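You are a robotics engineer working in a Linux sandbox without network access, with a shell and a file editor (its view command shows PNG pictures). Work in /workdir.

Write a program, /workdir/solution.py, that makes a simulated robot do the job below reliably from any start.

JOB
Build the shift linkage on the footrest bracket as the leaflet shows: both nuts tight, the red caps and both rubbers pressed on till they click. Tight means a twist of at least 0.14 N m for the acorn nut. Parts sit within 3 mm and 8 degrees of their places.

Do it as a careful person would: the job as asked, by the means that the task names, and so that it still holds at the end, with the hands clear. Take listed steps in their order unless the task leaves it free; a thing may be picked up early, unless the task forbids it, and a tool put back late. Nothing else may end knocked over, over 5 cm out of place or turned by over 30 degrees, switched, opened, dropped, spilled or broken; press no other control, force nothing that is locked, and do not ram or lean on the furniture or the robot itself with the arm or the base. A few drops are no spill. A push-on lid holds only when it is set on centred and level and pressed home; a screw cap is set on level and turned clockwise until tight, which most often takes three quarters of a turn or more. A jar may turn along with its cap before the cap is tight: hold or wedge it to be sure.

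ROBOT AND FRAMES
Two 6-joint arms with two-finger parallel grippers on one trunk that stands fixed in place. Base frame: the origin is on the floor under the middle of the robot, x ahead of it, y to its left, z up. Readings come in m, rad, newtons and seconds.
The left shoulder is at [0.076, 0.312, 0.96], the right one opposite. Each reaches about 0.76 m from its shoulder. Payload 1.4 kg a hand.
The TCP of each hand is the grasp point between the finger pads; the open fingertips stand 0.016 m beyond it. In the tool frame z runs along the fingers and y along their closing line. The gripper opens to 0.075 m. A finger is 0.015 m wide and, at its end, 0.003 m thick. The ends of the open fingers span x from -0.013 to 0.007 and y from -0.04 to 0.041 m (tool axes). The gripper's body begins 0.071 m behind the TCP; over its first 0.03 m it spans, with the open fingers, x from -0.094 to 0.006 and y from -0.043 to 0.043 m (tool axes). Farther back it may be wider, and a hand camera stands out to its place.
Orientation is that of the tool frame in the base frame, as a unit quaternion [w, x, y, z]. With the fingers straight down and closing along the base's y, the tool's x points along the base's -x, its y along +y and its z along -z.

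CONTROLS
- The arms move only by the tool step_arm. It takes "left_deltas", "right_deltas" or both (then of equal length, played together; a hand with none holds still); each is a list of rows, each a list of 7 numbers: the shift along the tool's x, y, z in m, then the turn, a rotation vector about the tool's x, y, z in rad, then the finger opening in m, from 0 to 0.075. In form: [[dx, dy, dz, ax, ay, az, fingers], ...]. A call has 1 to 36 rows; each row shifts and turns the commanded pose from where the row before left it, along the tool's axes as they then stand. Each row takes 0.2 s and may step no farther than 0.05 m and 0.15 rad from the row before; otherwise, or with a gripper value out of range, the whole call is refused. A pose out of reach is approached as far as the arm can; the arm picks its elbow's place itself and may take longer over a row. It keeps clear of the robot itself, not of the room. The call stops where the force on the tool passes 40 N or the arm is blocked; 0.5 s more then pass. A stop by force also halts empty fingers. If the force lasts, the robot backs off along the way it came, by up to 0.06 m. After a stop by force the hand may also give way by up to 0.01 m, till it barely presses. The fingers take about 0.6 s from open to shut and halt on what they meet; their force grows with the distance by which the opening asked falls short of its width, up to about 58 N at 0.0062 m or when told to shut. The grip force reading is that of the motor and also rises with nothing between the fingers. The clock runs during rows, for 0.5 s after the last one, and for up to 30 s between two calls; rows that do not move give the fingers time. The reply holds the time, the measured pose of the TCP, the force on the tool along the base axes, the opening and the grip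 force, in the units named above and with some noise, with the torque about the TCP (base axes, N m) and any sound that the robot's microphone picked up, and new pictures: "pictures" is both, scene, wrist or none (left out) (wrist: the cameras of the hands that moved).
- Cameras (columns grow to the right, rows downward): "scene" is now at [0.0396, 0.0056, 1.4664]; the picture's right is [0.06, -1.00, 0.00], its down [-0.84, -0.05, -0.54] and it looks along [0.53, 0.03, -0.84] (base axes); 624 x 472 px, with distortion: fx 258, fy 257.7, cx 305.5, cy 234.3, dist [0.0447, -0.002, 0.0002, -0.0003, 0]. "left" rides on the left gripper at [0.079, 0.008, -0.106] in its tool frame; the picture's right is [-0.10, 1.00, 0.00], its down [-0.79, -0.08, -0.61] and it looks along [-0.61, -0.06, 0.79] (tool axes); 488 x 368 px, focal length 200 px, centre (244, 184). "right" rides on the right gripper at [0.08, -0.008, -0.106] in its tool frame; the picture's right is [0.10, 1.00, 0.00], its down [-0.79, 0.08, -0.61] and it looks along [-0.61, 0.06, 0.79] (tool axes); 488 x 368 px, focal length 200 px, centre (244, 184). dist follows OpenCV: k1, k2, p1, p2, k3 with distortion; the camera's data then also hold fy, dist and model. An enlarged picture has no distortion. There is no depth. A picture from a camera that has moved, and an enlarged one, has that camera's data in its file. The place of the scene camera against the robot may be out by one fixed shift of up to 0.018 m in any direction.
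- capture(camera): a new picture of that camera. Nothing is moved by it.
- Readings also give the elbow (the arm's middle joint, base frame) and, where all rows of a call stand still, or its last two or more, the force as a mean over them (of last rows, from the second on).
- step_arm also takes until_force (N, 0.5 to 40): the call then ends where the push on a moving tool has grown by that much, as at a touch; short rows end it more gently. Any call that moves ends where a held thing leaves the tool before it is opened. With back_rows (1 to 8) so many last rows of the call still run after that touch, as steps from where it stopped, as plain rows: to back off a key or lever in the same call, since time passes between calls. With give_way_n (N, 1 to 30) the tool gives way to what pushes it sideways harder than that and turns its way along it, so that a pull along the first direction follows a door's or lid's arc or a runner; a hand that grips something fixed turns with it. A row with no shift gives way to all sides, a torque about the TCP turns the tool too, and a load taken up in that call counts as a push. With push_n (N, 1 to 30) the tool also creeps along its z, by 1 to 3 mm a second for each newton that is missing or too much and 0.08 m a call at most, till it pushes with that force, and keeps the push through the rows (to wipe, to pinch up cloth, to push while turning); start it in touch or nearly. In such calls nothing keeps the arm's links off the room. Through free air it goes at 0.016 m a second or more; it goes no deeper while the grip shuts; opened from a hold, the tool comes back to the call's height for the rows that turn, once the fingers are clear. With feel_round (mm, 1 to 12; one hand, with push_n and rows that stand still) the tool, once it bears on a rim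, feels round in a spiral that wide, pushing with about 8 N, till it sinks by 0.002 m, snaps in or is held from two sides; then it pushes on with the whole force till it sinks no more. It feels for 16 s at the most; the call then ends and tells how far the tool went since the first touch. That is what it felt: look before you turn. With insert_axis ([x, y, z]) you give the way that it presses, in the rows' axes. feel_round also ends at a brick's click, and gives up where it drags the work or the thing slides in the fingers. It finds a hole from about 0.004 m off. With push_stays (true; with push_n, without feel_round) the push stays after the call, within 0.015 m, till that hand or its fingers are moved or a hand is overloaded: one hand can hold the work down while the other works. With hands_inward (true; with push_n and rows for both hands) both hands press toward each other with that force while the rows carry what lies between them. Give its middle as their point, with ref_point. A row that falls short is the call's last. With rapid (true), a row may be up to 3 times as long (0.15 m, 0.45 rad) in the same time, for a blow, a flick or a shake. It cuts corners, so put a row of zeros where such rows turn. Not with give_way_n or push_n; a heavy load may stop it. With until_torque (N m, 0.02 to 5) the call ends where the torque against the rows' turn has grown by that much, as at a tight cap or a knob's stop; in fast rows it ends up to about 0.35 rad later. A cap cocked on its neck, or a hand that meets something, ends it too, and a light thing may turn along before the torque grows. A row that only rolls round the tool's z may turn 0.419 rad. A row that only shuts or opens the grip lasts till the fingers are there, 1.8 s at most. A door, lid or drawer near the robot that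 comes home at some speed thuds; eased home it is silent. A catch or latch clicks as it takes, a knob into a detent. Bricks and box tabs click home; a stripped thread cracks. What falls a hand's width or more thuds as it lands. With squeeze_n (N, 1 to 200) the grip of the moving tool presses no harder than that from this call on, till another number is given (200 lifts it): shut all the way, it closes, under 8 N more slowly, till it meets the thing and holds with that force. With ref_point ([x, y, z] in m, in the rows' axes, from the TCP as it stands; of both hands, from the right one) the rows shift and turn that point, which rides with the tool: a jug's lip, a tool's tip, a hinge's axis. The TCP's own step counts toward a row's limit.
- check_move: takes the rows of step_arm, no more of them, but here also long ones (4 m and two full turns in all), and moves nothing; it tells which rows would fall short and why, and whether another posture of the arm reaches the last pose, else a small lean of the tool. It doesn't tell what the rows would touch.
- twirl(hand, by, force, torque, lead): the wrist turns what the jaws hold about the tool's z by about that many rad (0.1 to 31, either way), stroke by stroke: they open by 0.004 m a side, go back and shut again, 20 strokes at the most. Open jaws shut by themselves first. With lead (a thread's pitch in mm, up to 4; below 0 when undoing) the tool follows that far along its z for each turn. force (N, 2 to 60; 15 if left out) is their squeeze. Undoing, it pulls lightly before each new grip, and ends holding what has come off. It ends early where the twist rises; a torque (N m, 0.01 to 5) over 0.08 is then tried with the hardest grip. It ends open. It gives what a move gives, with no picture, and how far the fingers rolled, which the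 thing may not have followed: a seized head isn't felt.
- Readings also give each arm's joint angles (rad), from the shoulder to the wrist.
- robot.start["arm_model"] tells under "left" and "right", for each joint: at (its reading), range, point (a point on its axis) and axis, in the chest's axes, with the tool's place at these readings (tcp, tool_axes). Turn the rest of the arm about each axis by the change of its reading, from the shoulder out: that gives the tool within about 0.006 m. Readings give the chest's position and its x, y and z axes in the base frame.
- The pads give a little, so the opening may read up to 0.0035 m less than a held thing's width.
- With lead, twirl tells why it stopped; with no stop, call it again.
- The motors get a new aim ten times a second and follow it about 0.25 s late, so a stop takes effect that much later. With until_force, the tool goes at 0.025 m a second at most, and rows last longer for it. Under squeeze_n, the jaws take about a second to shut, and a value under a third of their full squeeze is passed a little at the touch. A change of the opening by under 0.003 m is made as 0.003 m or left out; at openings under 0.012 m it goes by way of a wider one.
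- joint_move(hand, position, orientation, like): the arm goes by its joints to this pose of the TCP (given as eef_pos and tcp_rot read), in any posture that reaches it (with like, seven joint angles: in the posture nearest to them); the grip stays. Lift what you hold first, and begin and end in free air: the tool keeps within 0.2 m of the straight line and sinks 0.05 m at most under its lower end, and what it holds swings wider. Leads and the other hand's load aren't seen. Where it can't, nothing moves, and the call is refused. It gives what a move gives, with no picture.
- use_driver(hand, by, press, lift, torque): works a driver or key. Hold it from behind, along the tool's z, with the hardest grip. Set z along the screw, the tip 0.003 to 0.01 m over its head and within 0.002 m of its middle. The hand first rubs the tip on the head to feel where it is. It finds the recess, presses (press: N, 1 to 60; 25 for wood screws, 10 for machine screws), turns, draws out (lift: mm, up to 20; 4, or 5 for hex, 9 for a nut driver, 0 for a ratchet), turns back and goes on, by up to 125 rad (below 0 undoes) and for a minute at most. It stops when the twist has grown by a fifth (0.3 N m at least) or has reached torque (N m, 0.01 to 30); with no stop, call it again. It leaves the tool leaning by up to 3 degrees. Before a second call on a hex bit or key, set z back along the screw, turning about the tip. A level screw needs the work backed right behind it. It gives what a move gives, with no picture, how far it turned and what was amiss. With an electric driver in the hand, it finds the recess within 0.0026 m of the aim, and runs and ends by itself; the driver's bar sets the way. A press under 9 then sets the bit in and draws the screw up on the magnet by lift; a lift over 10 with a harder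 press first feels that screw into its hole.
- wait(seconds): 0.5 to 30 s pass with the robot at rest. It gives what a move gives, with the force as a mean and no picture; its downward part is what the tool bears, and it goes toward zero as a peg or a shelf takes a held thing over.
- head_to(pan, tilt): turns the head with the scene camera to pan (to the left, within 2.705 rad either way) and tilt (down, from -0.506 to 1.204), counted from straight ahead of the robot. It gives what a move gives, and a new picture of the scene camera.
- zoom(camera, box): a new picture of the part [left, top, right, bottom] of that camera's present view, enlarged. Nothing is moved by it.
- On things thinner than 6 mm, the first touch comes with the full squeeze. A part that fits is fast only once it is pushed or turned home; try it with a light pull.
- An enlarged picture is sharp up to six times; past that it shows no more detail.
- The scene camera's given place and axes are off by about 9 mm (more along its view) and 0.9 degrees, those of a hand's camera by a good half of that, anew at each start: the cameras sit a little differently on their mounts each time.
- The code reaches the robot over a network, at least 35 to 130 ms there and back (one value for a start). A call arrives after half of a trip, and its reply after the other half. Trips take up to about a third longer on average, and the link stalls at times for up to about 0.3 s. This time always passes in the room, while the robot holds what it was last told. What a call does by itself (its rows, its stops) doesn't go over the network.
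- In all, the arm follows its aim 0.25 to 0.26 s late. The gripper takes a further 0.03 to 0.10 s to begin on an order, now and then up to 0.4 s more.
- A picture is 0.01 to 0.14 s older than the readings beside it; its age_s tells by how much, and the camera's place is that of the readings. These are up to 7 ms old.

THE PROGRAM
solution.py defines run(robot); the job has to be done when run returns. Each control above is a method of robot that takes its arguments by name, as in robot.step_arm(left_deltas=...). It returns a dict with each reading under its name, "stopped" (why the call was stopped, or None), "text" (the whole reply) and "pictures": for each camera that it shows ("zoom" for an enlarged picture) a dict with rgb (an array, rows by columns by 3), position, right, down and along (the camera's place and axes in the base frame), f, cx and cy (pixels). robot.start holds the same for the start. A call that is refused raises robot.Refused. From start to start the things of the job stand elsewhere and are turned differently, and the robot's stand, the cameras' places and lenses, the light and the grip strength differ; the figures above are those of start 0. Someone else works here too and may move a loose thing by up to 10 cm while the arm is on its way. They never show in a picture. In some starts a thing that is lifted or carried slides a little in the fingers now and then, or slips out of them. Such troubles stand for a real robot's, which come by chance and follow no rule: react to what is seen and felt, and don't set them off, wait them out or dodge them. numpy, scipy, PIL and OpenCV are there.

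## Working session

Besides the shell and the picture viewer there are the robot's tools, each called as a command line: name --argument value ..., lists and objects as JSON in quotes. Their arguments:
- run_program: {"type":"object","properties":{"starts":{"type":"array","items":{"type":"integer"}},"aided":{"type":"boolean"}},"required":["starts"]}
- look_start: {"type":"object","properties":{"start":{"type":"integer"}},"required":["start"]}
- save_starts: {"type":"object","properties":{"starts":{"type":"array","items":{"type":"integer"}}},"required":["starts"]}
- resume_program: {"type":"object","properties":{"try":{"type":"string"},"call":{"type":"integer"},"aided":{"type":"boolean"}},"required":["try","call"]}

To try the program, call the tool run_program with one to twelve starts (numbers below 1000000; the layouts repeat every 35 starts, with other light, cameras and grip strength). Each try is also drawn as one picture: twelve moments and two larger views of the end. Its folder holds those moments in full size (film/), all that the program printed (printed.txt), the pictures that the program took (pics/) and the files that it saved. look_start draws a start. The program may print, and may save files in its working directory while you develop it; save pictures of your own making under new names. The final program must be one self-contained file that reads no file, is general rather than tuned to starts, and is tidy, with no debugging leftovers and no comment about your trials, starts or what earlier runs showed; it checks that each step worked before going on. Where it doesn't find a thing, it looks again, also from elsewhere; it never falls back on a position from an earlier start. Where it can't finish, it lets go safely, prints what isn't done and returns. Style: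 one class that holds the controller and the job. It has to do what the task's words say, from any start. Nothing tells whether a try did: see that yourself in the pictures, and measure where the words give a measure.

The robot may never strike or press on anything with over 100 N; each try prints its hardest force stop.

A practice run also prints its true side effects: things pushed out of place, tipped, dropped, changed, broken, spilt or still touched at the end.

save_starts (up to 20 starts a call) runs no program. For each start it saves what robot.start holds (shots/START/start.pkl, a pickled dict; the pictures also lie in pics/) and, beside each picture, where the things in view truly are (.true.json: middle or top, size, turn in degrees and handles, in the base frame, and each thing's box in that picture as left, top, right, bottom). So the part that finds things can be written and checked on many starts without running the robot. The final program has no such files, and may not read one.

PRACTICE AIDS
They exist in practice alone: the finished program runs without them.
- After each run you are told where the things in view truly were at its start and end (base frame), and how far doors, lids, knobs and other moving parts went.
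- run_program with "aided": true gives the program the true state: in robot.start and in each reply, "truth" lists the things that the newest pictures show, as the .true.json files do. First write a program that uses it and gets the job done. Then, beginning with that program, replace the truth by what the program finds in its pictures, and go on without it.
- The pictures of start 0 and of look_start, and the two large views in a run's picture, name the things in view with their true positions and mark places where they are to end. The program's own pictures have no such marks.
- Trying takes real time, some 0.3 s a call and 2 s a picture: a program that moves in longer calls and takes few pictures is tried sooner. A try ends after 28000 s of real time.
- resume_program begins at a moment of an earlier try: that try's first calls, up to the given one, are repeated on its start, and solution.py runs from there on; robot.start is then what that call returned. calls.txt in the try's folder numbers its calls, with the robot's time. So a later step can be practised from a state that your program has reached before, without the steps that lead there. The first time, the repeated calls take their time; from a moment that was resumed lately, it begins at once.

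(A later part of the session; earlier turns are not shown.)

```bash
cd /workdir; sed -n 1,420p src/i_ctrl.py
```

```text
class Fitter:
    """Drives the robot through the job."""

    def __init__(self, robot):
        self.robot = robot
        self.readings, self.clicks, self.swings = {}, 0, 0
        chest = np.array(robot.start["chest position"])
        self.arms = [make_arm(hand, make_chain(robot.start["arm_model"][hand], chest)) for hand in HANDS]
        self.head = self.clutter = self.maps = self.first_scene = None
        self.loose, self.built, self.missed, self.troubled = [], {}, [], set()
        self.take_in(robot.start)

    # ------------------------------------------------------------ talking to the robot

    def call(self, name, **arguments):
        try:
            reply = getattr(self.robot, name)(**arguments)
        except self.robot.Refused as refusal:
            raise RuntimeError(f"the robot refused: {refusal}") from refusal
        self.take_in(reply)
        return reply

    def take_in(self, reply):
        self.readings.update(reply)
        self.clicks += len(re.findall(r"heard:.*(?:snap|click)", reply["text"]))
        for arm in self.arms:
            q = backward(arm.chain, self.read_pose(arm))
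            note_motion(arm, q if np.isfinite(q).all() else np.delete(self.reading(arm, "joint angles"), 2))

    def reading(self, arm, name):
        return np.array(self.readings[f"{arm.hand}_{name}"])

    def width(self, arm):
        return 1000 * float(self.reading(arm, "width"))

    def read_pose(self, arm):
        R = Rotation.from_quat(np.roll(self.reading(arm, "tcp_rot"), -1)).as_matrix()
        return pose(self.reading(arm, "eef_pos") * 1000, R)

    def picture(self, camera):
        return make_view(self.call("capture", camera=camera)["pictures"][camera])

    def zoom(self, camera, view, pixel, factor):
        half = view.size / 2 / factor
        middle = np.clip(pixel, half, view.size - half)
        return make_view(self.call("zoom", camera=camera, box=[*map(float, middle - half), *map(float, middle + half)])
                         ["pictures"]["zoom"])

    # ------------------------------------------------------------ moving

    def follow(self, arm, path, **options):
        """Plays a path of joint readings as steps of the tool; returns why it was stopped, or None."""
        if not np.isfinite(path).all():
            raise RuntimeError(f"the {arm.hand} arm cannot reach that far")
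        start, poses = arm.q, forward(arm.chain, refined(arm, path + arm.strain))[0]
        steps = inv(poses[:-1]) @ poses[1:]
        rows = np.c_[steps[:, :3, 3] / 1000, rotvec(steps[:, :3, :3]),
                     np.full(len(steps), 0 if arm.held else arm.opening / 1000)]
        reached = True
        for first in range(0, len(rows), 36):
            reply = self.call("step_arm", **{f"{arm.hand}_deltas": rows[first:first + 36].tolist()}, **options)
            if arm.held and self.width(arm) < arm.held.width / 2:
                lost, arm.held, arm.opening, arm.strain = arm.held, None, 0, np.zeros(6)
                raise RuntimeError(f"the {lost.kind} has slipped out of the fingers")
            if reply["stopped"]:
                arm.strain = np.zeros(6)
                return reply["stopped"]
            reached &= "out of reach" not in reply["text"]
        arm.strain = (arm.strain + (path[-1] - path[0]) - (arm.q - start)) * reached
        return None

    def move(self, arm, goal, spacing=10, push=0, point=(0, 0, 0)):
        """Goes straight to a pose, and presses down at a point of the tool by push newtons more."""
        path = path_toward(arm, goal, spacing)
        if len(path) > 1:
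            self.follow(arm, path + np.linspace(0, strain_for(arm, push, point), len(path)))

    def go_toward(self, arm, goal, **options):
        """Goes straight toward a pose as far as the arm reaches."""
        path = path_toward(arm, goal, 5)
        if len(path) > 1:
            self.follow(arm, path, **options)

    def back_off(self, arm, distance):
        self.go_toward(arm, drawn_back(true_pose(arm), distance))

    def stand(self, arm, rows=1, **options):
        return self.follow(arm, np.tile(arm.q, (rows + 1, 1)), **options)

    def relax(self, arm):
        """Takes back what the joints' aims have run ahead while the tool was held up."""
        self.follow(arm, np.linspace(arm.q, arm.q - arm.strain, 4))

    def travel(self, arm, goal):
        arm.strain = np.zeros(6)
        stop = self.follow(arm, route(arm, self.maps, goal))
        arm.strain = np.zeros(6)
        if stop or np.linalg.norm(gap(true_pose(arm), goal)[:3]) > 40:
            raise RuntimeError(f"the {arm.hand} arm was stopped on its way: {stop or 'out of reach'}")

    def park(self, arm):
        if abs(arm.q - arm.parked).max() > 0.1:
            self.travel(arm, true_pose(arm, arm.parked))

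    def open_hand(self, arm, opening):
        arm.held, arm.opening = None, opening
        self.stand(arm, 2)

    def settle(self, arm, goal, tolerance):
        """Corrects by the joint readings until the tool is near a goal; True if it was there already.

        A tool that is held up from below is not pressed on.
        """
        for count in range(6):
            error = gap(true_pose(arm), goal)
            if aim_depth(arm) > 10:
                error[2] = max(error[2], 0)
            if (abs(error) < np.repeat(tolerance, (2, 1, 3))).all():
                return count == 0
            self.move(arm, nudged(true_pose(arm), error * np.where(abs(error) > np.repeat((3, 0.02), 3), 1, GAINS)))
        return False

    def guide(self, arm, aim, tolerance, part=None):
        """Corrects and looks until the tool is where aim() wants it."""
        for _ in range(4):
            if self.settle(arm, aim(), tolerance):
                return
            self.look(arm, part)

    # ------------------------------------------------------------ seeing

    def find_station(self):
        """Finds the station with the head camera and tells the arms where they stand."""
        for arm in self.arms:
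            self.follow(arm, np.array([arm.q, arm.parked]))
        for pan in (0.15, -0.25, 0.55):
            wide = make_view(self.call("head_to", pan=pan, tilt=0.98)["pictures"]["scene"])
            view = self.zoom("scene", wide, wide.centre, 465 / wide.f)
            station = target(STATION, EYE)
            guesses = [inv(view.pose) @ turn(EZ, pan - 0.15) @ pose([x, y, 744]) @ turn(EZ, yaw + 0.15 - pan)
                       for x, y, yaw in product((400, 480, 560), (-80, 20, 120, 220), (-0.06, 0, 0.06))]
            self.head, _ = find_carrier([view], inv(guesses[16]), spread(200, 0.3), EYE, [station], (), guesses, 45, 2)
            if station.score > 0.3:
                self.head_views()
                work = view.pose @ inv(self.head)
                for arm in self.arms:
                    arm.base = pose(self.head[:3, 3]) @ turn(EZ, -heading(work)) @ pose(-view.pose[:3, 3])
                return
        raise RuntimeError("the bracket is not in sight")

    def close_views(self, name, wide, camera, focal_length):
        return [self.zoom(name, wide, project(wide, apply(inv(camera), spot)), focal_length / wide.f)
                for spot in product((-70, 130), (-290, 0, 290), (0,))]

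    def head_views(self):
        wide = self.picture("scene")
        views = [self.zoom("scene", wide, wide.centre, 465 / wide.f), *self.close_views("scene", wide, self.head, 1400)]
        self.head, _ = match(views, self.head, spread(20, 0.03), EYE, [target(STATION, EYE)],
                             reaches=(20, 15, 11, 8, 5, 3, 2))
        return views

    def survey(self):
        """Finds the loose parts with the head camera, first where they were last seen."""
        for arm in self.arms:
            self.park(arm)
        scene = overview(self.head_views(), self.head)
        self.clutter, self.first_scene = clutter_map(scene), self.first_scene or scene
        if "lever" in self.built:
            find_heading(scene, self.built["lever"], np.arange(0, 360, 3) * DEG, self.built.values())
        if "shift arm" in self.built and "rod" not in self.built:
            find_heading(scene, self.built["shift arm"], np.arange(-6, 7, 1.5) * DEG, self.built.values())
        perched = [make_part(kind, pose(spot), KINDS[kind].ways[0]) for kind, spot in PERCHES.items()]
        known, self.loose, rivals = self.loose + perched, [], []
        for part in known:
            if part.kind in self.unseen() and (part.way.lying or not part.way.fallen):
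                before = part.merit
                rate(part, scene, scene.tints.get(part.kind, scene.tints["any"]))
                if part.merit > max(before - 0.25, 0.7):
                    (rivals if part.kind in self.troubled and KINDS[part.kind].tumbles else self.loose).append(part)
        for kind in self.unseen():
            self.seek(scene, kind, rivals, novelty(scene, self.first_scene))
        self.update_maps()

    def unseen(self):
        """The kinds of the parts that are neither built in nor found."""
        kinds = [step.kind for step in STEPS if step.name not in self.built]
        for part in self.loose:
            kinds.remove(part.kind)
        return sorted(kinds, key=SEARCH_ORDER.index)

    def seek(self, scene, kind, rivals, new):
        """Adds the likeliest part of a kind. After trouble with that kind, it may lie anyhow and on anything."""
        troubled, others = kind in self.troubled, [*self.loose, *self.built.values()]
        tint = free_tint(scene, kind, others, new * troubled)
        parts = candidates(scene.plan, tint, kind, KINDS[kind].ways, 9)
        for way in KINDS[kind].tumbles if troubled else ():
            parts += candidates(scene.plan, tint * (grown(cv2.medianBlur(new, 5), 12) > 0.25), kind, [way], 6)
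        ground = terrain(others) if troubled else None
        for part in parts:
            rate(part, scene, tint, ground)
        rivals = [part for part in rivals if part.kind == kind
                  and all(np.linalg.norm(middle_of(part) - middle_of(other)) > 12 for other in self.loose)]
        best = max(rivals + parts, default=None, key=lambda part: part.merit - 0.3 * self.misses(part.pose))
        if best and best.merit > (0.7 if troubled else 0.8):
            if best.way.fallen:
                best.way = fallen_way(KINDS[kind], best.pose)
            self.loose.append(best)

    def visit(self, arm, stances):
        """Takes an arm to those of some stances, given for the left hand, that it can reach on its own side."""
        for spot, yaw, lean in stances:
            T = pose(np.multiply(spot, [1, arm.side, 1])) @ downward(yaw * arm.side, lean)
            if np.isfinite(stance_cost(arm, self.maps, T[None], 75, 0)).all():
                arm.opening = 75
                try:
                    self.travel(arm, T)
                except RuntimeError as trouble:
                    print(trouble)
                else:
                    yield

    def find(self, kind):
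        """The loose parts of a kind; where the head sees none, the hands look from over the tray."""
        def found():
            return [part for part in self.loose if part.kind == kind]

        self.survey()
        for arm in self.arms:
            for _ in self.visit(arm, () if found() else LOOKOUTS):
                self.look(arm, close=False)
                wide, camera = self.picture(arm.hand), true_pose(arm) @ arm.mount
                scene = overview([wide, *self.close_views(arm.hand, wide, camera, 500)], camera)
                self.seek(scene, kind, [], np.zeros_like(scene.tints["any"]))
                self.update_maps()
                if found():
                    break
            self.park(arm)
        return found()

    def update_maps(self, without=()):
        parts = [part for part in [*self.loose, *self.built.values()] if all(part is not other for other in without)]
        self.maps = height_maps([(STATION, EYE)] + [(part.shape, part.pose) for part in parts], self.clutter)

    def calibrate(self, arm):
        """Finds the hand camera on its tool, and the arm's faults from views of the station."""
        self.open_hand(arm, 75)
        wide = self.picture(arm.hand)
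        nominal = pose([79.5, 7.8 * arm.side, -106.2], (inv(self.read_pose(arm)) @ wide.pose)[:3, :3])
        view = self.zoom(arm.hand, wide, (244, 230), 2.2)
        arm.mount = find_mount(view, self.width(arm), nominal)
        seen = False
        for _ in self.visit(arm, CALIBRATION_STANCES):
            known = arm.faults, arm.doubt.copy()
            if self.look(arm, close=False) > 0.5:
                seen = True
            else:
                arm.faults, arm.doubt = known
        self.park(arm)
        if not seen:
            raise RuntimeError(f"the {arm.hand} hand's camera does not find the bracket")

    def close_up(self, arm, wide, point):
        return self.zoom(arm.hand, wide, project(wide, apply(inv(arm.mount), point)), 2.6)

    def look(self, arm, part=None, close=True):
        """Updates the poses of the tool, of what it holds, of what is built and of one loose part.

        Parts that are marked as astray are searched for. Returns the station's score.
        """
        views = [self.picture(arm.hand)]
        T, screens = true_pose(arm), hand_screens(self.width(arm))
        things = list(self.built.values())
        if arm.held:
            arm.held.shape = shape_in_grip(arm.held, self.width(arm))
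            things.append(arm.held)
        station = target(STATION, EYE)
        targets = [station] + [target(p.shape, p.pose, p.doubt, riding=p is arm.held) for p in things]
        start = find_tool(views[0], T, pose_doubt(arm), arm.mount, targets, screens)
        if station.score < 0.75 * arm.score:
            note_jolt(arm)
            start = find_tool(views[0], T, pose_doubt(arm), arm.mount, targets, screens)
        arm.score, doubt = station.score, pose_doubt(arm)
        if part:
            screens += [(other.shape, inv(start) @ other.pose, 0.15) for other in self.loose
                        if other is not part and np.linalg.norm(gap(other.pose, part.pose)[:3]) < 130]
            camera = start @ arm.mount
            covers = moved(screens, inv(arm.mount)) + [(STATION, inv(camera), 0.15)]
            things.append(part)
            targets.append(follow_part(views[0], camera, part, covers))
        if close:
            focus = mouth(part, inv(start)) if part else mouth(arm.held, EYE) if arm.held else [0, 0, 18]
            views.append(self.close_up(arm, views[0], focus))
        T, information = match(views, T, doubt, arm.mount, targets, screens, (4, 3, 2, 2), start)
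        if arm.held and arm.held.kind == "rod" and arm.held.doubt is None:
            arm.held.astray = hinge_doubt(arm.held)
        elif arm.held:
            expected = max(0.8 * arm.held.score, 0 if arm.held.doubt is None else 0.4)
            if targets[len(self.built) + 1].score < expected:
                arm.held.astray = slide_doubt(arm.held)
        lost = [(thing, found) for thing, found in zip(things, targets[1:]) if thing.astray is not None]
        for thing, found in lost:
            refit(views, T, arm.mount, found, targets, screens, thing.astray)
            thing.astray, thing.pose = None, found.pose
        if lost:
            T, information = match(views, true_pose(arm), doubt, arm.mount, targets, screens, (3, 2, 2), T)
        if station.score > 0.3:
            note_sighting(arm, T, information)
        for thing, found in zip(things, targets[1:]):
            thing.score = found.score
            if found.score > 0.3 and found.doubt is not None:
                thing.pose = found.pose
                if thing is part:
                    thing.pose = true_pose(arm) @ inv(T) @ found.pose
                elif thing is arm.held:
                    thing.pose = along_sight(thing, found.pose, arm.mount[:3, 3], T[2, :3])
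                    thing.pose = between_pads(thing) if thing.kind == "rod" else thing.pose
        return station.score

    # ------------------------------------------------------------ handling

    def check_direction(self, arm, part):
        """Makes sure, from close by, which end of a lying part is the open one."""
        T, before = true_pose(arm), part.pose
        view = self.close_up(arm, self.picture(arm.hand), apply(inv(T) @ part.pose, part.shape.points.mean(0)))
        part.trust += 0.1
        right_way_round(part, view, T @ arm.mount, moved(hand_screens(self.width(arm)), inv(arm.mount)))
        if part.pose[:3, 2] @ before[:3, 2] < 0:
            part.trust = 1.0
            self.missed.append(before)
            raise RuntimeError(f"the {part.kind} lies the other way round")

    def approach(self, arm, part, grip):
        """Brings the open fingers round a loose part, and sees to it that it is still there."""
        part.surveyed, part.score = part.pose, 0.0
        self.travel(arm, drawn_back(part.pose @ grip, 45))
        self.look(arm, part)
        if part.way.lying and part.score > 0.3:
            self.check_direction(arm, part)
        found = part.score > 0.3
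        for distance, tolerance in ((30, (3, 5, 0.02)), (10, (2, 3, 0.015)), (0, (1.6, 1, 0.012))):
            self.guide(arm, lambda: drawn_back(part.pose @ grip, distance), tolerance, part)
            found = part.score > (0.15 if found else 0.3)
            if distance and not found or (abs(gap(part.surveyed, part.pose)) > np.repeat((15, 0.3), 3)).any():
                if self.misses(part.surveyed):
                    shun(part.way, grip)
                self.give_up(part, part.surveyed)
                self.back_off(arm, 45 - distance)
                raise RuntimeError(f"the {part.kind} is not where it was seen")
            if np.linalg.norm(gap(true_pose(arm), drawn_back(part.pose @ grip, distance))[:3]) > 12:
                shun(part.way, grip)
                self.back_off(arm, 45 - distance)
                raise RuntimeError(f"the hand does not get to the {part.kind}")

    def misses(self, T):
        """How often a hand has come for a part at this pose in vain."""
        return sum(np.linalg.norm(gap(T, other)[:3]) < 10 and T[:3, 2] @ other[:3, 2] > 0.7 for other in self.missed)

    def forget(self, part):
        self.loose = [other for other in self.loose if other is not part]

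    def give_up(self, part, T):
        """Forgets a part that could not be taken at T, so that it is searched for afresh."""
        self.forget(part)
        self.missed.append(T)

    def pick(self, part, plan):
        arm, grip = plan.arm, inv(part.pose) @ plan.pick
        arm.opening = plan.opening
        self.update_maps()
        self.approach(arm, part, grip)
        arm.opening = 0
        self.stand(arm, 3, squeeze_n=KINDS[part.kind].squeeze)
        if abs(self.width(arm) - plan.width + 1) > 4:
            shun(part.way, grip)
            self.forget(part)
            self.open_hand(arm, max(plan.opening, self.width(arm) + 6))
            self.back_off(arm, 45)
            raise RuntimeError(f"the fingers did not shut on the {part.kind}")
        before = part.pose
        self.look(arm, part)
        seen = inv(true_pose(arm)) @ (part.pose if np.linalg.norm(gap(before, part.pose)[:3]) < 4.5 else before)
        spin = turn(EZ, heading(grip @ seen) * (KINDS[part.kind].symmetry == 1))
        offset = (seen[:3, 3] - inv(grip)[:3, 3]) * [1, 0, 1]
        held = arm.held = make_part(part.kind, pose(offset) @ inv(grip) @ spin, part.way)
        held.grip, held.doubt, held.width, held.trust = held.pose, HELD_DOUBT, plan.width, part.trust
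        arm.opening = self.width(arm)
        self.forget(part)
        self.update_maps()
        self.go_toward(arm, raised(true_pose(arm), 25))
        held.astray = slide_doubt(held) if KINDS[part.kind].symmetry == 1 else None
        self.look(arm)

    def holder(self, arm, part, goal, free=False):
        """The tool pose that brings a part which rides with the tool to a goal."""
        return aligned(true_pose(arm) @ part.pose, goal, free) @ inv(part.pose)

    def offset_from(self, arm, part, goal):
        return apply(true_pose(arm) @ part.pose, part.lead) - apply(goal, part.lead)

    def height_over(self, arm, part, goal):
        return self.offset_from(arm, part, goal)[2]

    def let_go(self, arm, rise):
        self.relax(arm)
        self.open_hand(arm, arm.held.width + 9)
        self.back_off(arm, rise)

    def set_down(self, arm, goal, way):
        part, free = arm.held, KINDS[arm.held.kind].symmetry == ROUND
        self.travel(arm, raised(goal, 30) @ inv(part.grip))
        self.look(arm)
        for height, tolerance in ((10, (3, 3, 0.015)), (0, (3, 0.8, 0.012))):
            self.guide(arm, lambda: self.holder(arm, part, raised(goal, height), free), tolerance)
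        self.loose.append(make_part(part.kind, goal, way))
        self.loose[-1].trust = part.trust
        self.let_go(arm, 45)
        self.update_maps()

    def line_up(self, arm, part, track, height, free=False):
        """Brings a part onto its track, which gives its pose for each height over its seat."""
```

```bash
cd /workdir; sed -n 421,805p src/i_ctrl.py
```

```text
        self.guide(arm, lambda: self.holder(arm, part, track(height), free), (1, 1.5, 0.01))

    def feed(self, arm, part, track, bottom, free, stride, forces):
        """Lowers a part along its track toward a height; False if it is held up.

        Where it is held up, the push grows in steps of forces[0] to forces[1]. The wrist yields much when it
        holds a rubber from the side, and is then not wound up so far that it would strike on getting free.
        """
        height, force = self.height_over(arm, part, track(0)), 0
        deepest = 35 if part is arm.held and KINDS[part.kind].soft else 115
        while height > bottom and force < forces[1] and aim_depth(arm) < deepest and not self.clicks:
            drop, push = (0, forces[0]) if force > 2 else (np.clip(height - bottom + 1, 2, stride), 0)
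            here, lower = (self.holder(arm, part, track(level), free) for level in (height, height - drop))
            step = gap(here, lower) + gap(true_pose(arm), here) * GAINS
            self.move(arm, nudged(true_pose(arm), step), 3, push, apply(part.pose, part.lead))
            self.look(arm)
            before, height = height, self.height_over(arm, part, track(0))
            force = max(0, force + push + SPRING * (drop - before + height))
        part.landing = self.offset_from(arm, part, track(0))
        return height <= bottom or self.clicks > 0

    def tap_on(self, arm, track, height, enter, free):
        """Lines the held part up over a stud's top and lets it enter.

        Where it meets the top instead, the height at which it does so tells its distance from the camera.
        It is then lifted, and aimed against the way in which it has strayed and a little nearer or farther.
        """
        part, strays, slack = arm.held, [np.zeros(3)], np.array([-6.0, 6.0])
        soft = KINDS[part.kind].soft
        for shift, force in TAPS:
            R = true_pose(arm)[:3, :3]
            sight = unit(R @ (part.pose[:3, 3] - arm.mount[:3, 3]))
            offset = shift * (2 if soft else 1) * unit(sight * [1, 1, 0]) + np.mean(strays, 0)
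            part.pose, part.doubt = pose(offset @ R) @ part.pose, None
            self.line_up(arm, part, track, height + 3.5, free)
            if enter(force):
                return
            strays.append(np.clip(part.landing, -3, 3) * [1, 1, 0])
            farther = np.clip((height - part.landing[2]) * sight[2] / (sight[2] ** 2 + 0.05), *slack)
            slack -= farther
            slide = sight * (0 if soft or part.kind == "rod" else farther)
            part.pose, part.grip = pose((slide - offset) @ R) @ part.pose, pose(slide @ R) @ part.grip
            self.relax(arm)
            self.move(arm, self.holder(arm, part, track(height + 6), free))
            part.doubt = HELD_DOUBT
            note_jolt(arm)
            self.look(arm)
        part.trust = -0.5
        raise RuntimeError(f"the {part.kind} does not go on")

    def swing(self, arm, axis, angle, **options):
        """Sets the fingers, then turns the tool about an upright axis through a point."""
        angles = np.r_[0, np.linspace(0, angle, int(abs(angle) / 0.105) + 2)]
        spins = pose(axis) @ turn(EZ, angles) @ pose(-axis)
        return self.follow(arm, joints_for(arm, spins @ true_pose(arm)), **options)

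    def twist(self, arm):
        """The wrist's torque against a clockwise turn."""
        return -self.reading(arm, "torque") @ self.read_pose(arm)[:3, 2]

    def catch_thread(self, arm, step, force):
        """Turns the nut by one stroke under a push; True if it then stands a light pull."""
        seat = self.seat(step)
        self.feed(arm, arm.held, partial(raised, seat), 0, True, 2.5, (1, force))
        if self.height_over(arm, arm.held, seat) > step.entry + 2.5:
            return False
        self.swing(arm, seat[:3, 3], -STROKE)
        self.relax(arm)
        before = self.height_over(arm, arm.held, seat)
        self.move(arm, true_pose(arm), push=-6, point=arm.held.pose[:3, 3])
        caught = self.height_over(arm, arm.held, seat) < before + 3
        if caught:
            self.relax(arm)
        else:
            arm.strain = np.zeros(6)
            self.swing(arm, seat[:3, 3], STROKE)
        return caught

    def tighten(self, arm, axis, idle):
        """Turns on by small steps; True once the nut has twice borne well over the twist that is asked for."""
        firm = 0
        for _ in range(10):
            self.swing(arm, axis, -0.03, squeeze_n=45)
            self.stand(arm, 2)
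            firm += self.twist(arm) - idle > 1.5 * TIGHT
            if firm == 2:
                return True
        return False

    def screw_down(self, arm, seat):
        """Turns the held nut, which has caught its thread, down stroke by stroke; True once it is tight.

        The fingertips follow the nut down, and stay clear of what it is screwed against.
        """
        nut, axis, T = arm.held, seat[:3, 3], true_pose(arm)
        lowest = pose(axis) @ turn(EZ, STROKE) @ pose(R=T[:3, :3]) @ pose([7 * T[2, 0] - 0.5, 0, -16])
        arm.held, idle, on_flats, tight = None, [], True, False
        for count in range(60):
            start = raised(lowest, max(12.5 - count / 4, 5.5))
            arm.opening, arm.strain = nut.width + 11, np.zeros(6)
            self.swing(arm, axis, gap(true_pose(arm), start)[5])
            if count % 4 == 0 or not on_flats:
                self.look(arm)
            self.settle(arm, start, (1.8, 1.8, 0.03))
            arm.opening = 0
            stop = self.swing(arm, axis, -STROKE, until_torque=TIGHT, squeeze_n=20)
            on_flats = self.width(arm) > nut.width - 1.7
            if on_flats and not stop:
                idle.append(self.twist(arm))
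            elif on_flats and self.tighten(arm, axis, np.median(idle or [0.05])):
                tight = True
                break
        arm.held, arm.strain = nut, np.zeros(6)
        return tight

    def lever_error(self):
        """The turn that would set the lever parallel to the shift arm, so that the rod fits on their pins."""
        return wrap(heading(self.built["shift arm"].pose) - heading(self.built["lever"].pose))

    def straighten_lever(self):
        """Takes the lever by its hub and swings it toward where the rod fits."""
        lever, kind = self.built["lever"], KINDS["lever"]
        goal = lever.pose @ turn(EZ, np.clip(self.lever_error(), -0.6, 0.6))
        self.update_maps(without=[lever])
        plan = transfers(self.arms, self.maps, kind, kind.ways[0], lever.pose[None], goal[None], 1, 45).get((0, 0))
        self.update_maps()
        if not plan:
            raise RuntimeError("no hand can swing the lever")
        arm = plan.arm
        arm.opening = plan.opening
        self.travel(arm, drawn_back(plan.pick, 45))
        lever.astray = LEVER_ASTRAY
        self.look(arm)
        for distance, tolerance in ((15, (2, 3, 0.015)), (0, (1.2, 1, 0.012))):
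            self.guide(arm, partial(drawn_back, plan.pick, distance), tolerance)
        arm.opening = 0
        self.stand(arm, 3, squeeze_n=kind.squeeze)
        for _ in range(4):
            lever.astray = LEVER_ASTRAY
            self.look(arm)
            angle = wrap(heading(goal) - heading(lever.pose))
            if abs(angle) < 0.7 * DEG:
                break
            self.swing(arm, lever.pose[:3, 3], angle)
            lever.pose = goal
        self.relax(arm)
        self.open_hand(arm, plan.opening)
        self.back_off(arm, 45)

    def hook_on(self, arm, step, flip):
        """Lowers the rod aslant onto the lever's pin, and then its other eye onto the shift arm's pin."""
        def pin(part, height):
            return np.r_[apply(part.pose, [-CRANK, 0, 0])[:2], 42 + height]

        def first(height):
            return rod_pose(pin(lever, height), pin(crank, height + 11)) @ turn(EZ, flip)

        def second(height):
            return rod_pose(pin(crank, height), pin(lever, min(height, hooked))) @ turn(EZ, flip + np.pi)

        def enter(force):
            return self.feed(arm, rod, track, hooked, False, 2.5, (1, force + 2))

        rod, lever, crank, hooked = arm.held, self.built["lever"], self.built["shift arm"], 9.5
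        for track, end in ((first, 70), (second, -70)):
            rod.lead = apply(turn(EZ, -flip), end * EY)
            self.tap_on(arm, track, step.entry - 0.5, enter, False)
        rod.lead = np.zeros(3)
        self.feed(arm, rod, second, 1, False, 4, (2, 10))
        seat, lever.astray, rod.doubt = second(0), LEVER_ASTRAY, HELD_DOUBT
        self.look(arm)
        ends = apply(true_pose(arm) @ rod.pose, ROD_ENDS) - apply(seat, ROD_ENDS)
        swung = lever.score > 0.3 and abs(self.lever_error()) > 8 * DEG
        if swung or (abs(ends) > (6, 6, 9)).any() or ends[:, 2].mean() > 5:
            raise RuntimeError("an eye of the rod has missed its pin")
        return seat

    def check_linkage(self):
        """With the rod on both pins, the lever stands parallel to the shift arm."""
        self.survey()
        if abs(self.lever_error()) > 8 * DEG:
            del self.built["rod"]
            raise RuntimeError("an eye of the rod is off its pin")

    def press_home(self, step):
        """Presses a part that stands on its stud with the shut fingertips until it clicks.

        One that is seen down on its seat after bearing the full push twice is home as well.
        """
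        part = self.built[step.name]
        seat, length = self.seat(step), part.shape.points[:, 2].max()
        height = part.pose[2, 3] - seat[2, 3]
        self.update_maps(without=[part])
        arm, T = plan_press(self.arms, self.maps, apply(seat, length * EZ), height + 20)
        self.update_maps()
        arm.opening = 0
        self.travel(arm, raised(T, height + 20))
        self.look(arm)
        under, track = make_part(part.kind, inv(T) @ seat), partial(self.seat, step)
        self.line_up(arm, under, track, height + 5, True)
        slid_off = self.feed(arm, under, track, -8, True, 5, (4, 36))
        part.fast = self.clicks > 0
        reached = 0 if part.fast else under.landing[2]
        part.pose = raised(aligned(part.pose, track(), True), max(reached, 0))
        self.update_maps()
        self.relax(arm)
        self.go_toward(arm, raised(true_pose(arm), 30))
        self.inspect(arm, step, track())
        if part.fast:
            return
        if reached < -2.5 and part.score < 0.2:
            del self.built[step.name]
            raise RuntimeError("it is not on its stud")
        part.presses += not slid_off and reached < 3
        part.fast = part.presses == 2
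        if not part.fast:
            raise RuntimeError("no click was heard")

    def seat(self, step, height=0, flip=0):
        return raised((self.built[step.on].pose if step.on else EYE) @ step.seat @ turn(EZ, flip), height)

    def slide_on(self, arm, step, track, free):
        """Lets the held part enter its stud, then the close fit lower down, and pushes it toward its seat."""
        def enter(force):
            pushes = (1, force) if height == step.entry else (3, force + 8)
            return self.feed(arm, part, track, height - depth, free, 2.5, pushes)

        part = arm.held
        depth, forces = (8, (1.5, 12)) if KINDS[step.kind].soft else (4, (3, 12 if step.kind in PUSH_FITS else 32))
        for height in sorted({step.entry, step.snug}, reverse=True):
            self.tap_on(arm, track, height, enter, free)
        self.feed(arm, part, track, step.short + 1, free, 7, forces)
        if step.kind not in PUSH_FITS and self.height_over(arm, part, track(0)) > step.short + 5:
            raise RuntimeError(f"the {part.kind} sticks on its way down")

    def place(self, step, plan):
        arm, part, free = plan.arm, plan.arm.held, step.turns == ROUND
        flip = heading(inv(self.seat(step)) @ plan.goal)
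        flip -= wrap(flip, 2 * np.pi / step.turns)
        track = partial(self.seat, step, flip=flip)
        self.travel(arm, raised(plan.place, step.rise))
        if step.kind == "rod" or step.on == "lever":
            self.built["lever"].astray = LEVER_ASTRAY
        if step.kind == "cap":
            self.built[step.on].doubt = SWIVEL_DOUBT
        self.look(arm)
        self.clicks, fast = 0, True
        if step.kind == "rod":
            self.leave(arm, step, self.hook_on(arm, step, flip), fast)
            self.check_linkage()
            return
        if step.kind == "nut":
            self.tap_on(arm, track, step.entry, partial(self.catch_thread, arm, step), free)
            fast = self.screw_down(arm, track(0))
        else:
            self.slide_on(arm, step, track, free)
            fast = step.kind not in PUSH_FITS or self.clicks > 0
        self.leave(arm, step, aligned(true_pose(arm) @ part.pose, track(0), free), fast)

    def leave(self, arm, step, seat, fast):
        """Lets go of a part that is on its stud, and looks whether it has stayed there."""
        height = 0 if fast else max(0, self.height_over(arm, arm.held, seat))
        part = self.built[step.name] = make_part(step.kind, raised(seat, height))
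        part.fast = fast
        self.update_maps()
        self.let_go(arm, 40)
        if step.name == "pivot nut":
            lever = self.built["lever"]
            lever.pose, lever.doubt = STEPS[1].seat @ turn(EZ, heading(lever.pose)), SWIVEL_DOUBT
        part.doubt = LOOSE_LEVER_DOUBT if step.kind == "lever" else None
        self.inspect(arm, step, seat)
        if part.score < 0.2 and step.kind not in PUSH_FITS:
            del self.built[step.name]
            raise RuntimeError("it is not on its stud")

    def inspect(self, arm, step, seat):
        """Looks how a part stands on its stud."""
        part = self.built[step.name]
        part.astray = spread((0.3, 0.3, 0.7 if part.fast else 3), (0.03, 0.03, 0.05))
        self.look(arm)
        if step.kind != "lever":
            height = 0 if part.fast else max(0, part.pose[2, 3] - seat[2, 3])
            part.pose = raised(aligned(part.pose, seat, True), height)
        self.update_maps()

    def make_room(self, part, step, seat):
        """For a part that no grip brings to its place: a neighbour in the way, and the plan for setting that aside."""
        def distance(other):
            return np.linalg.norm(apply(other.pose, other.shape.points) - middle_of(part), axis=1).min()

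        near = [other for other in sorted(self.loose, key=distance) if other is not part and distance(other) < 150
                and other.kind not in PERCHES and not other.way.fallen]
        for removed in [[other] for other in near] + [near] * (len(near) > 1):
            self.update_maps(without=[part, *removed])
            if plan_step(self.arms, self.maps, part, step, seat):
                self.update_maps(without=removed[:1])
                plan = plan_aside(self.arms, self.maps, removed[0], part)
                if plan:
                    return removed[0], plan
        self.give_up(part, part.pose)
        raise RuntimeError(f"no grip brings the {part.kind} to its place")

    def transfer(self, step):
        """Takes a loose part to its seat, or to a place from where a new grip gets it there."""
        parts, seat = self.find(step.kind), self.seat(step)
        if not parts:
            raise RuntimeError(f"no {step.kind} is in sight")
        if step.kind == "rod" and abs(self.lever_error()) > 2.5 * DEG and self.swings < 5:
            self.swings += 1
            self.straighten_lever()
            return
        part = min(parts, key=lambda part: (self.misses(part.pose), np.linalg.norm(part.pose[:2, 3] - seat[:2, 3])))
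        self.update_maps(without=[part])
        plan = plan_step(self.arms, self.maps, part, step, seat)
        if not plan:
            part, plan = self.make_room(part, step, seat)
        arm = plan.arm
        try:
            self.pick(part, plan)
            if plan.way is None:
                self.place(step, plan)
            else:
                self.set_down(arm, plan.goal, plan.way)
        except RuntimeError as trouble:
            if not arm.held:
                raise
            self.report(step, trouble)
            shun(part.way, inv(arm.held.grip))
            self.relax(arm)
            self.go_toward(arm, raised(true_pose(arm), 25))
            self.set_down(arm, plan.pick @ arm.held.grip, part.way)

    def report(self, step, trouble):
        print(f"{step.name}: {trouble}")
        self.troubled.add(step.kind)

    def done(self, step):
        return step.name in self.built and self.built[step.name].fast

    def carry_out(self, step):
        for _ in range(TRIES):
            try:
                self.clear_hands()
                if step.name not in self.built:
                    self.transfer(step)
                elif step.kind in PUSH_FITS:
                    self.press_home(step)
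            except RuntimeError as trouble:
                self.report(step, trouble)
            if self.done(step):
                return
        raise RuntimeError(f"the {step.name} is given up")

    def clear_hands(self):
        """Lowers what a hand still holds till it bears on something, lets go and parks both arms."""
        for arm in self.arms:
            if arm.held:
                lowest = apply(true_pose(arm) @ arm.held.pose, arm.held.shape.points)[:, 2].min()
                self.go_toward(arm, raised(true_pose(arm), -max(lowest, 1)), until_force=12)
                self.let_go(arm, 40)
            self.park(arm)

    def prepare(self):
        self.find_station()
        self.survey()
        for arm in self.arms:
            self.calibrate(arm)

    def build(self):
        self.prepare()
        for step in STEPS:
            self.carry_out(step)

    def work(self):
        for stage in (self.build, self.clear_hands):
            try:
                stage()
            except RuntimeError as trouble:
                print(trouble)
        missing = [step.name for step in STEPS if not self.done(step)]
        print("Not done: " + ", ".join(missing) if missing else "The shift linkage is built.")


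def run(robot):
    Fitter(robot).work()
```

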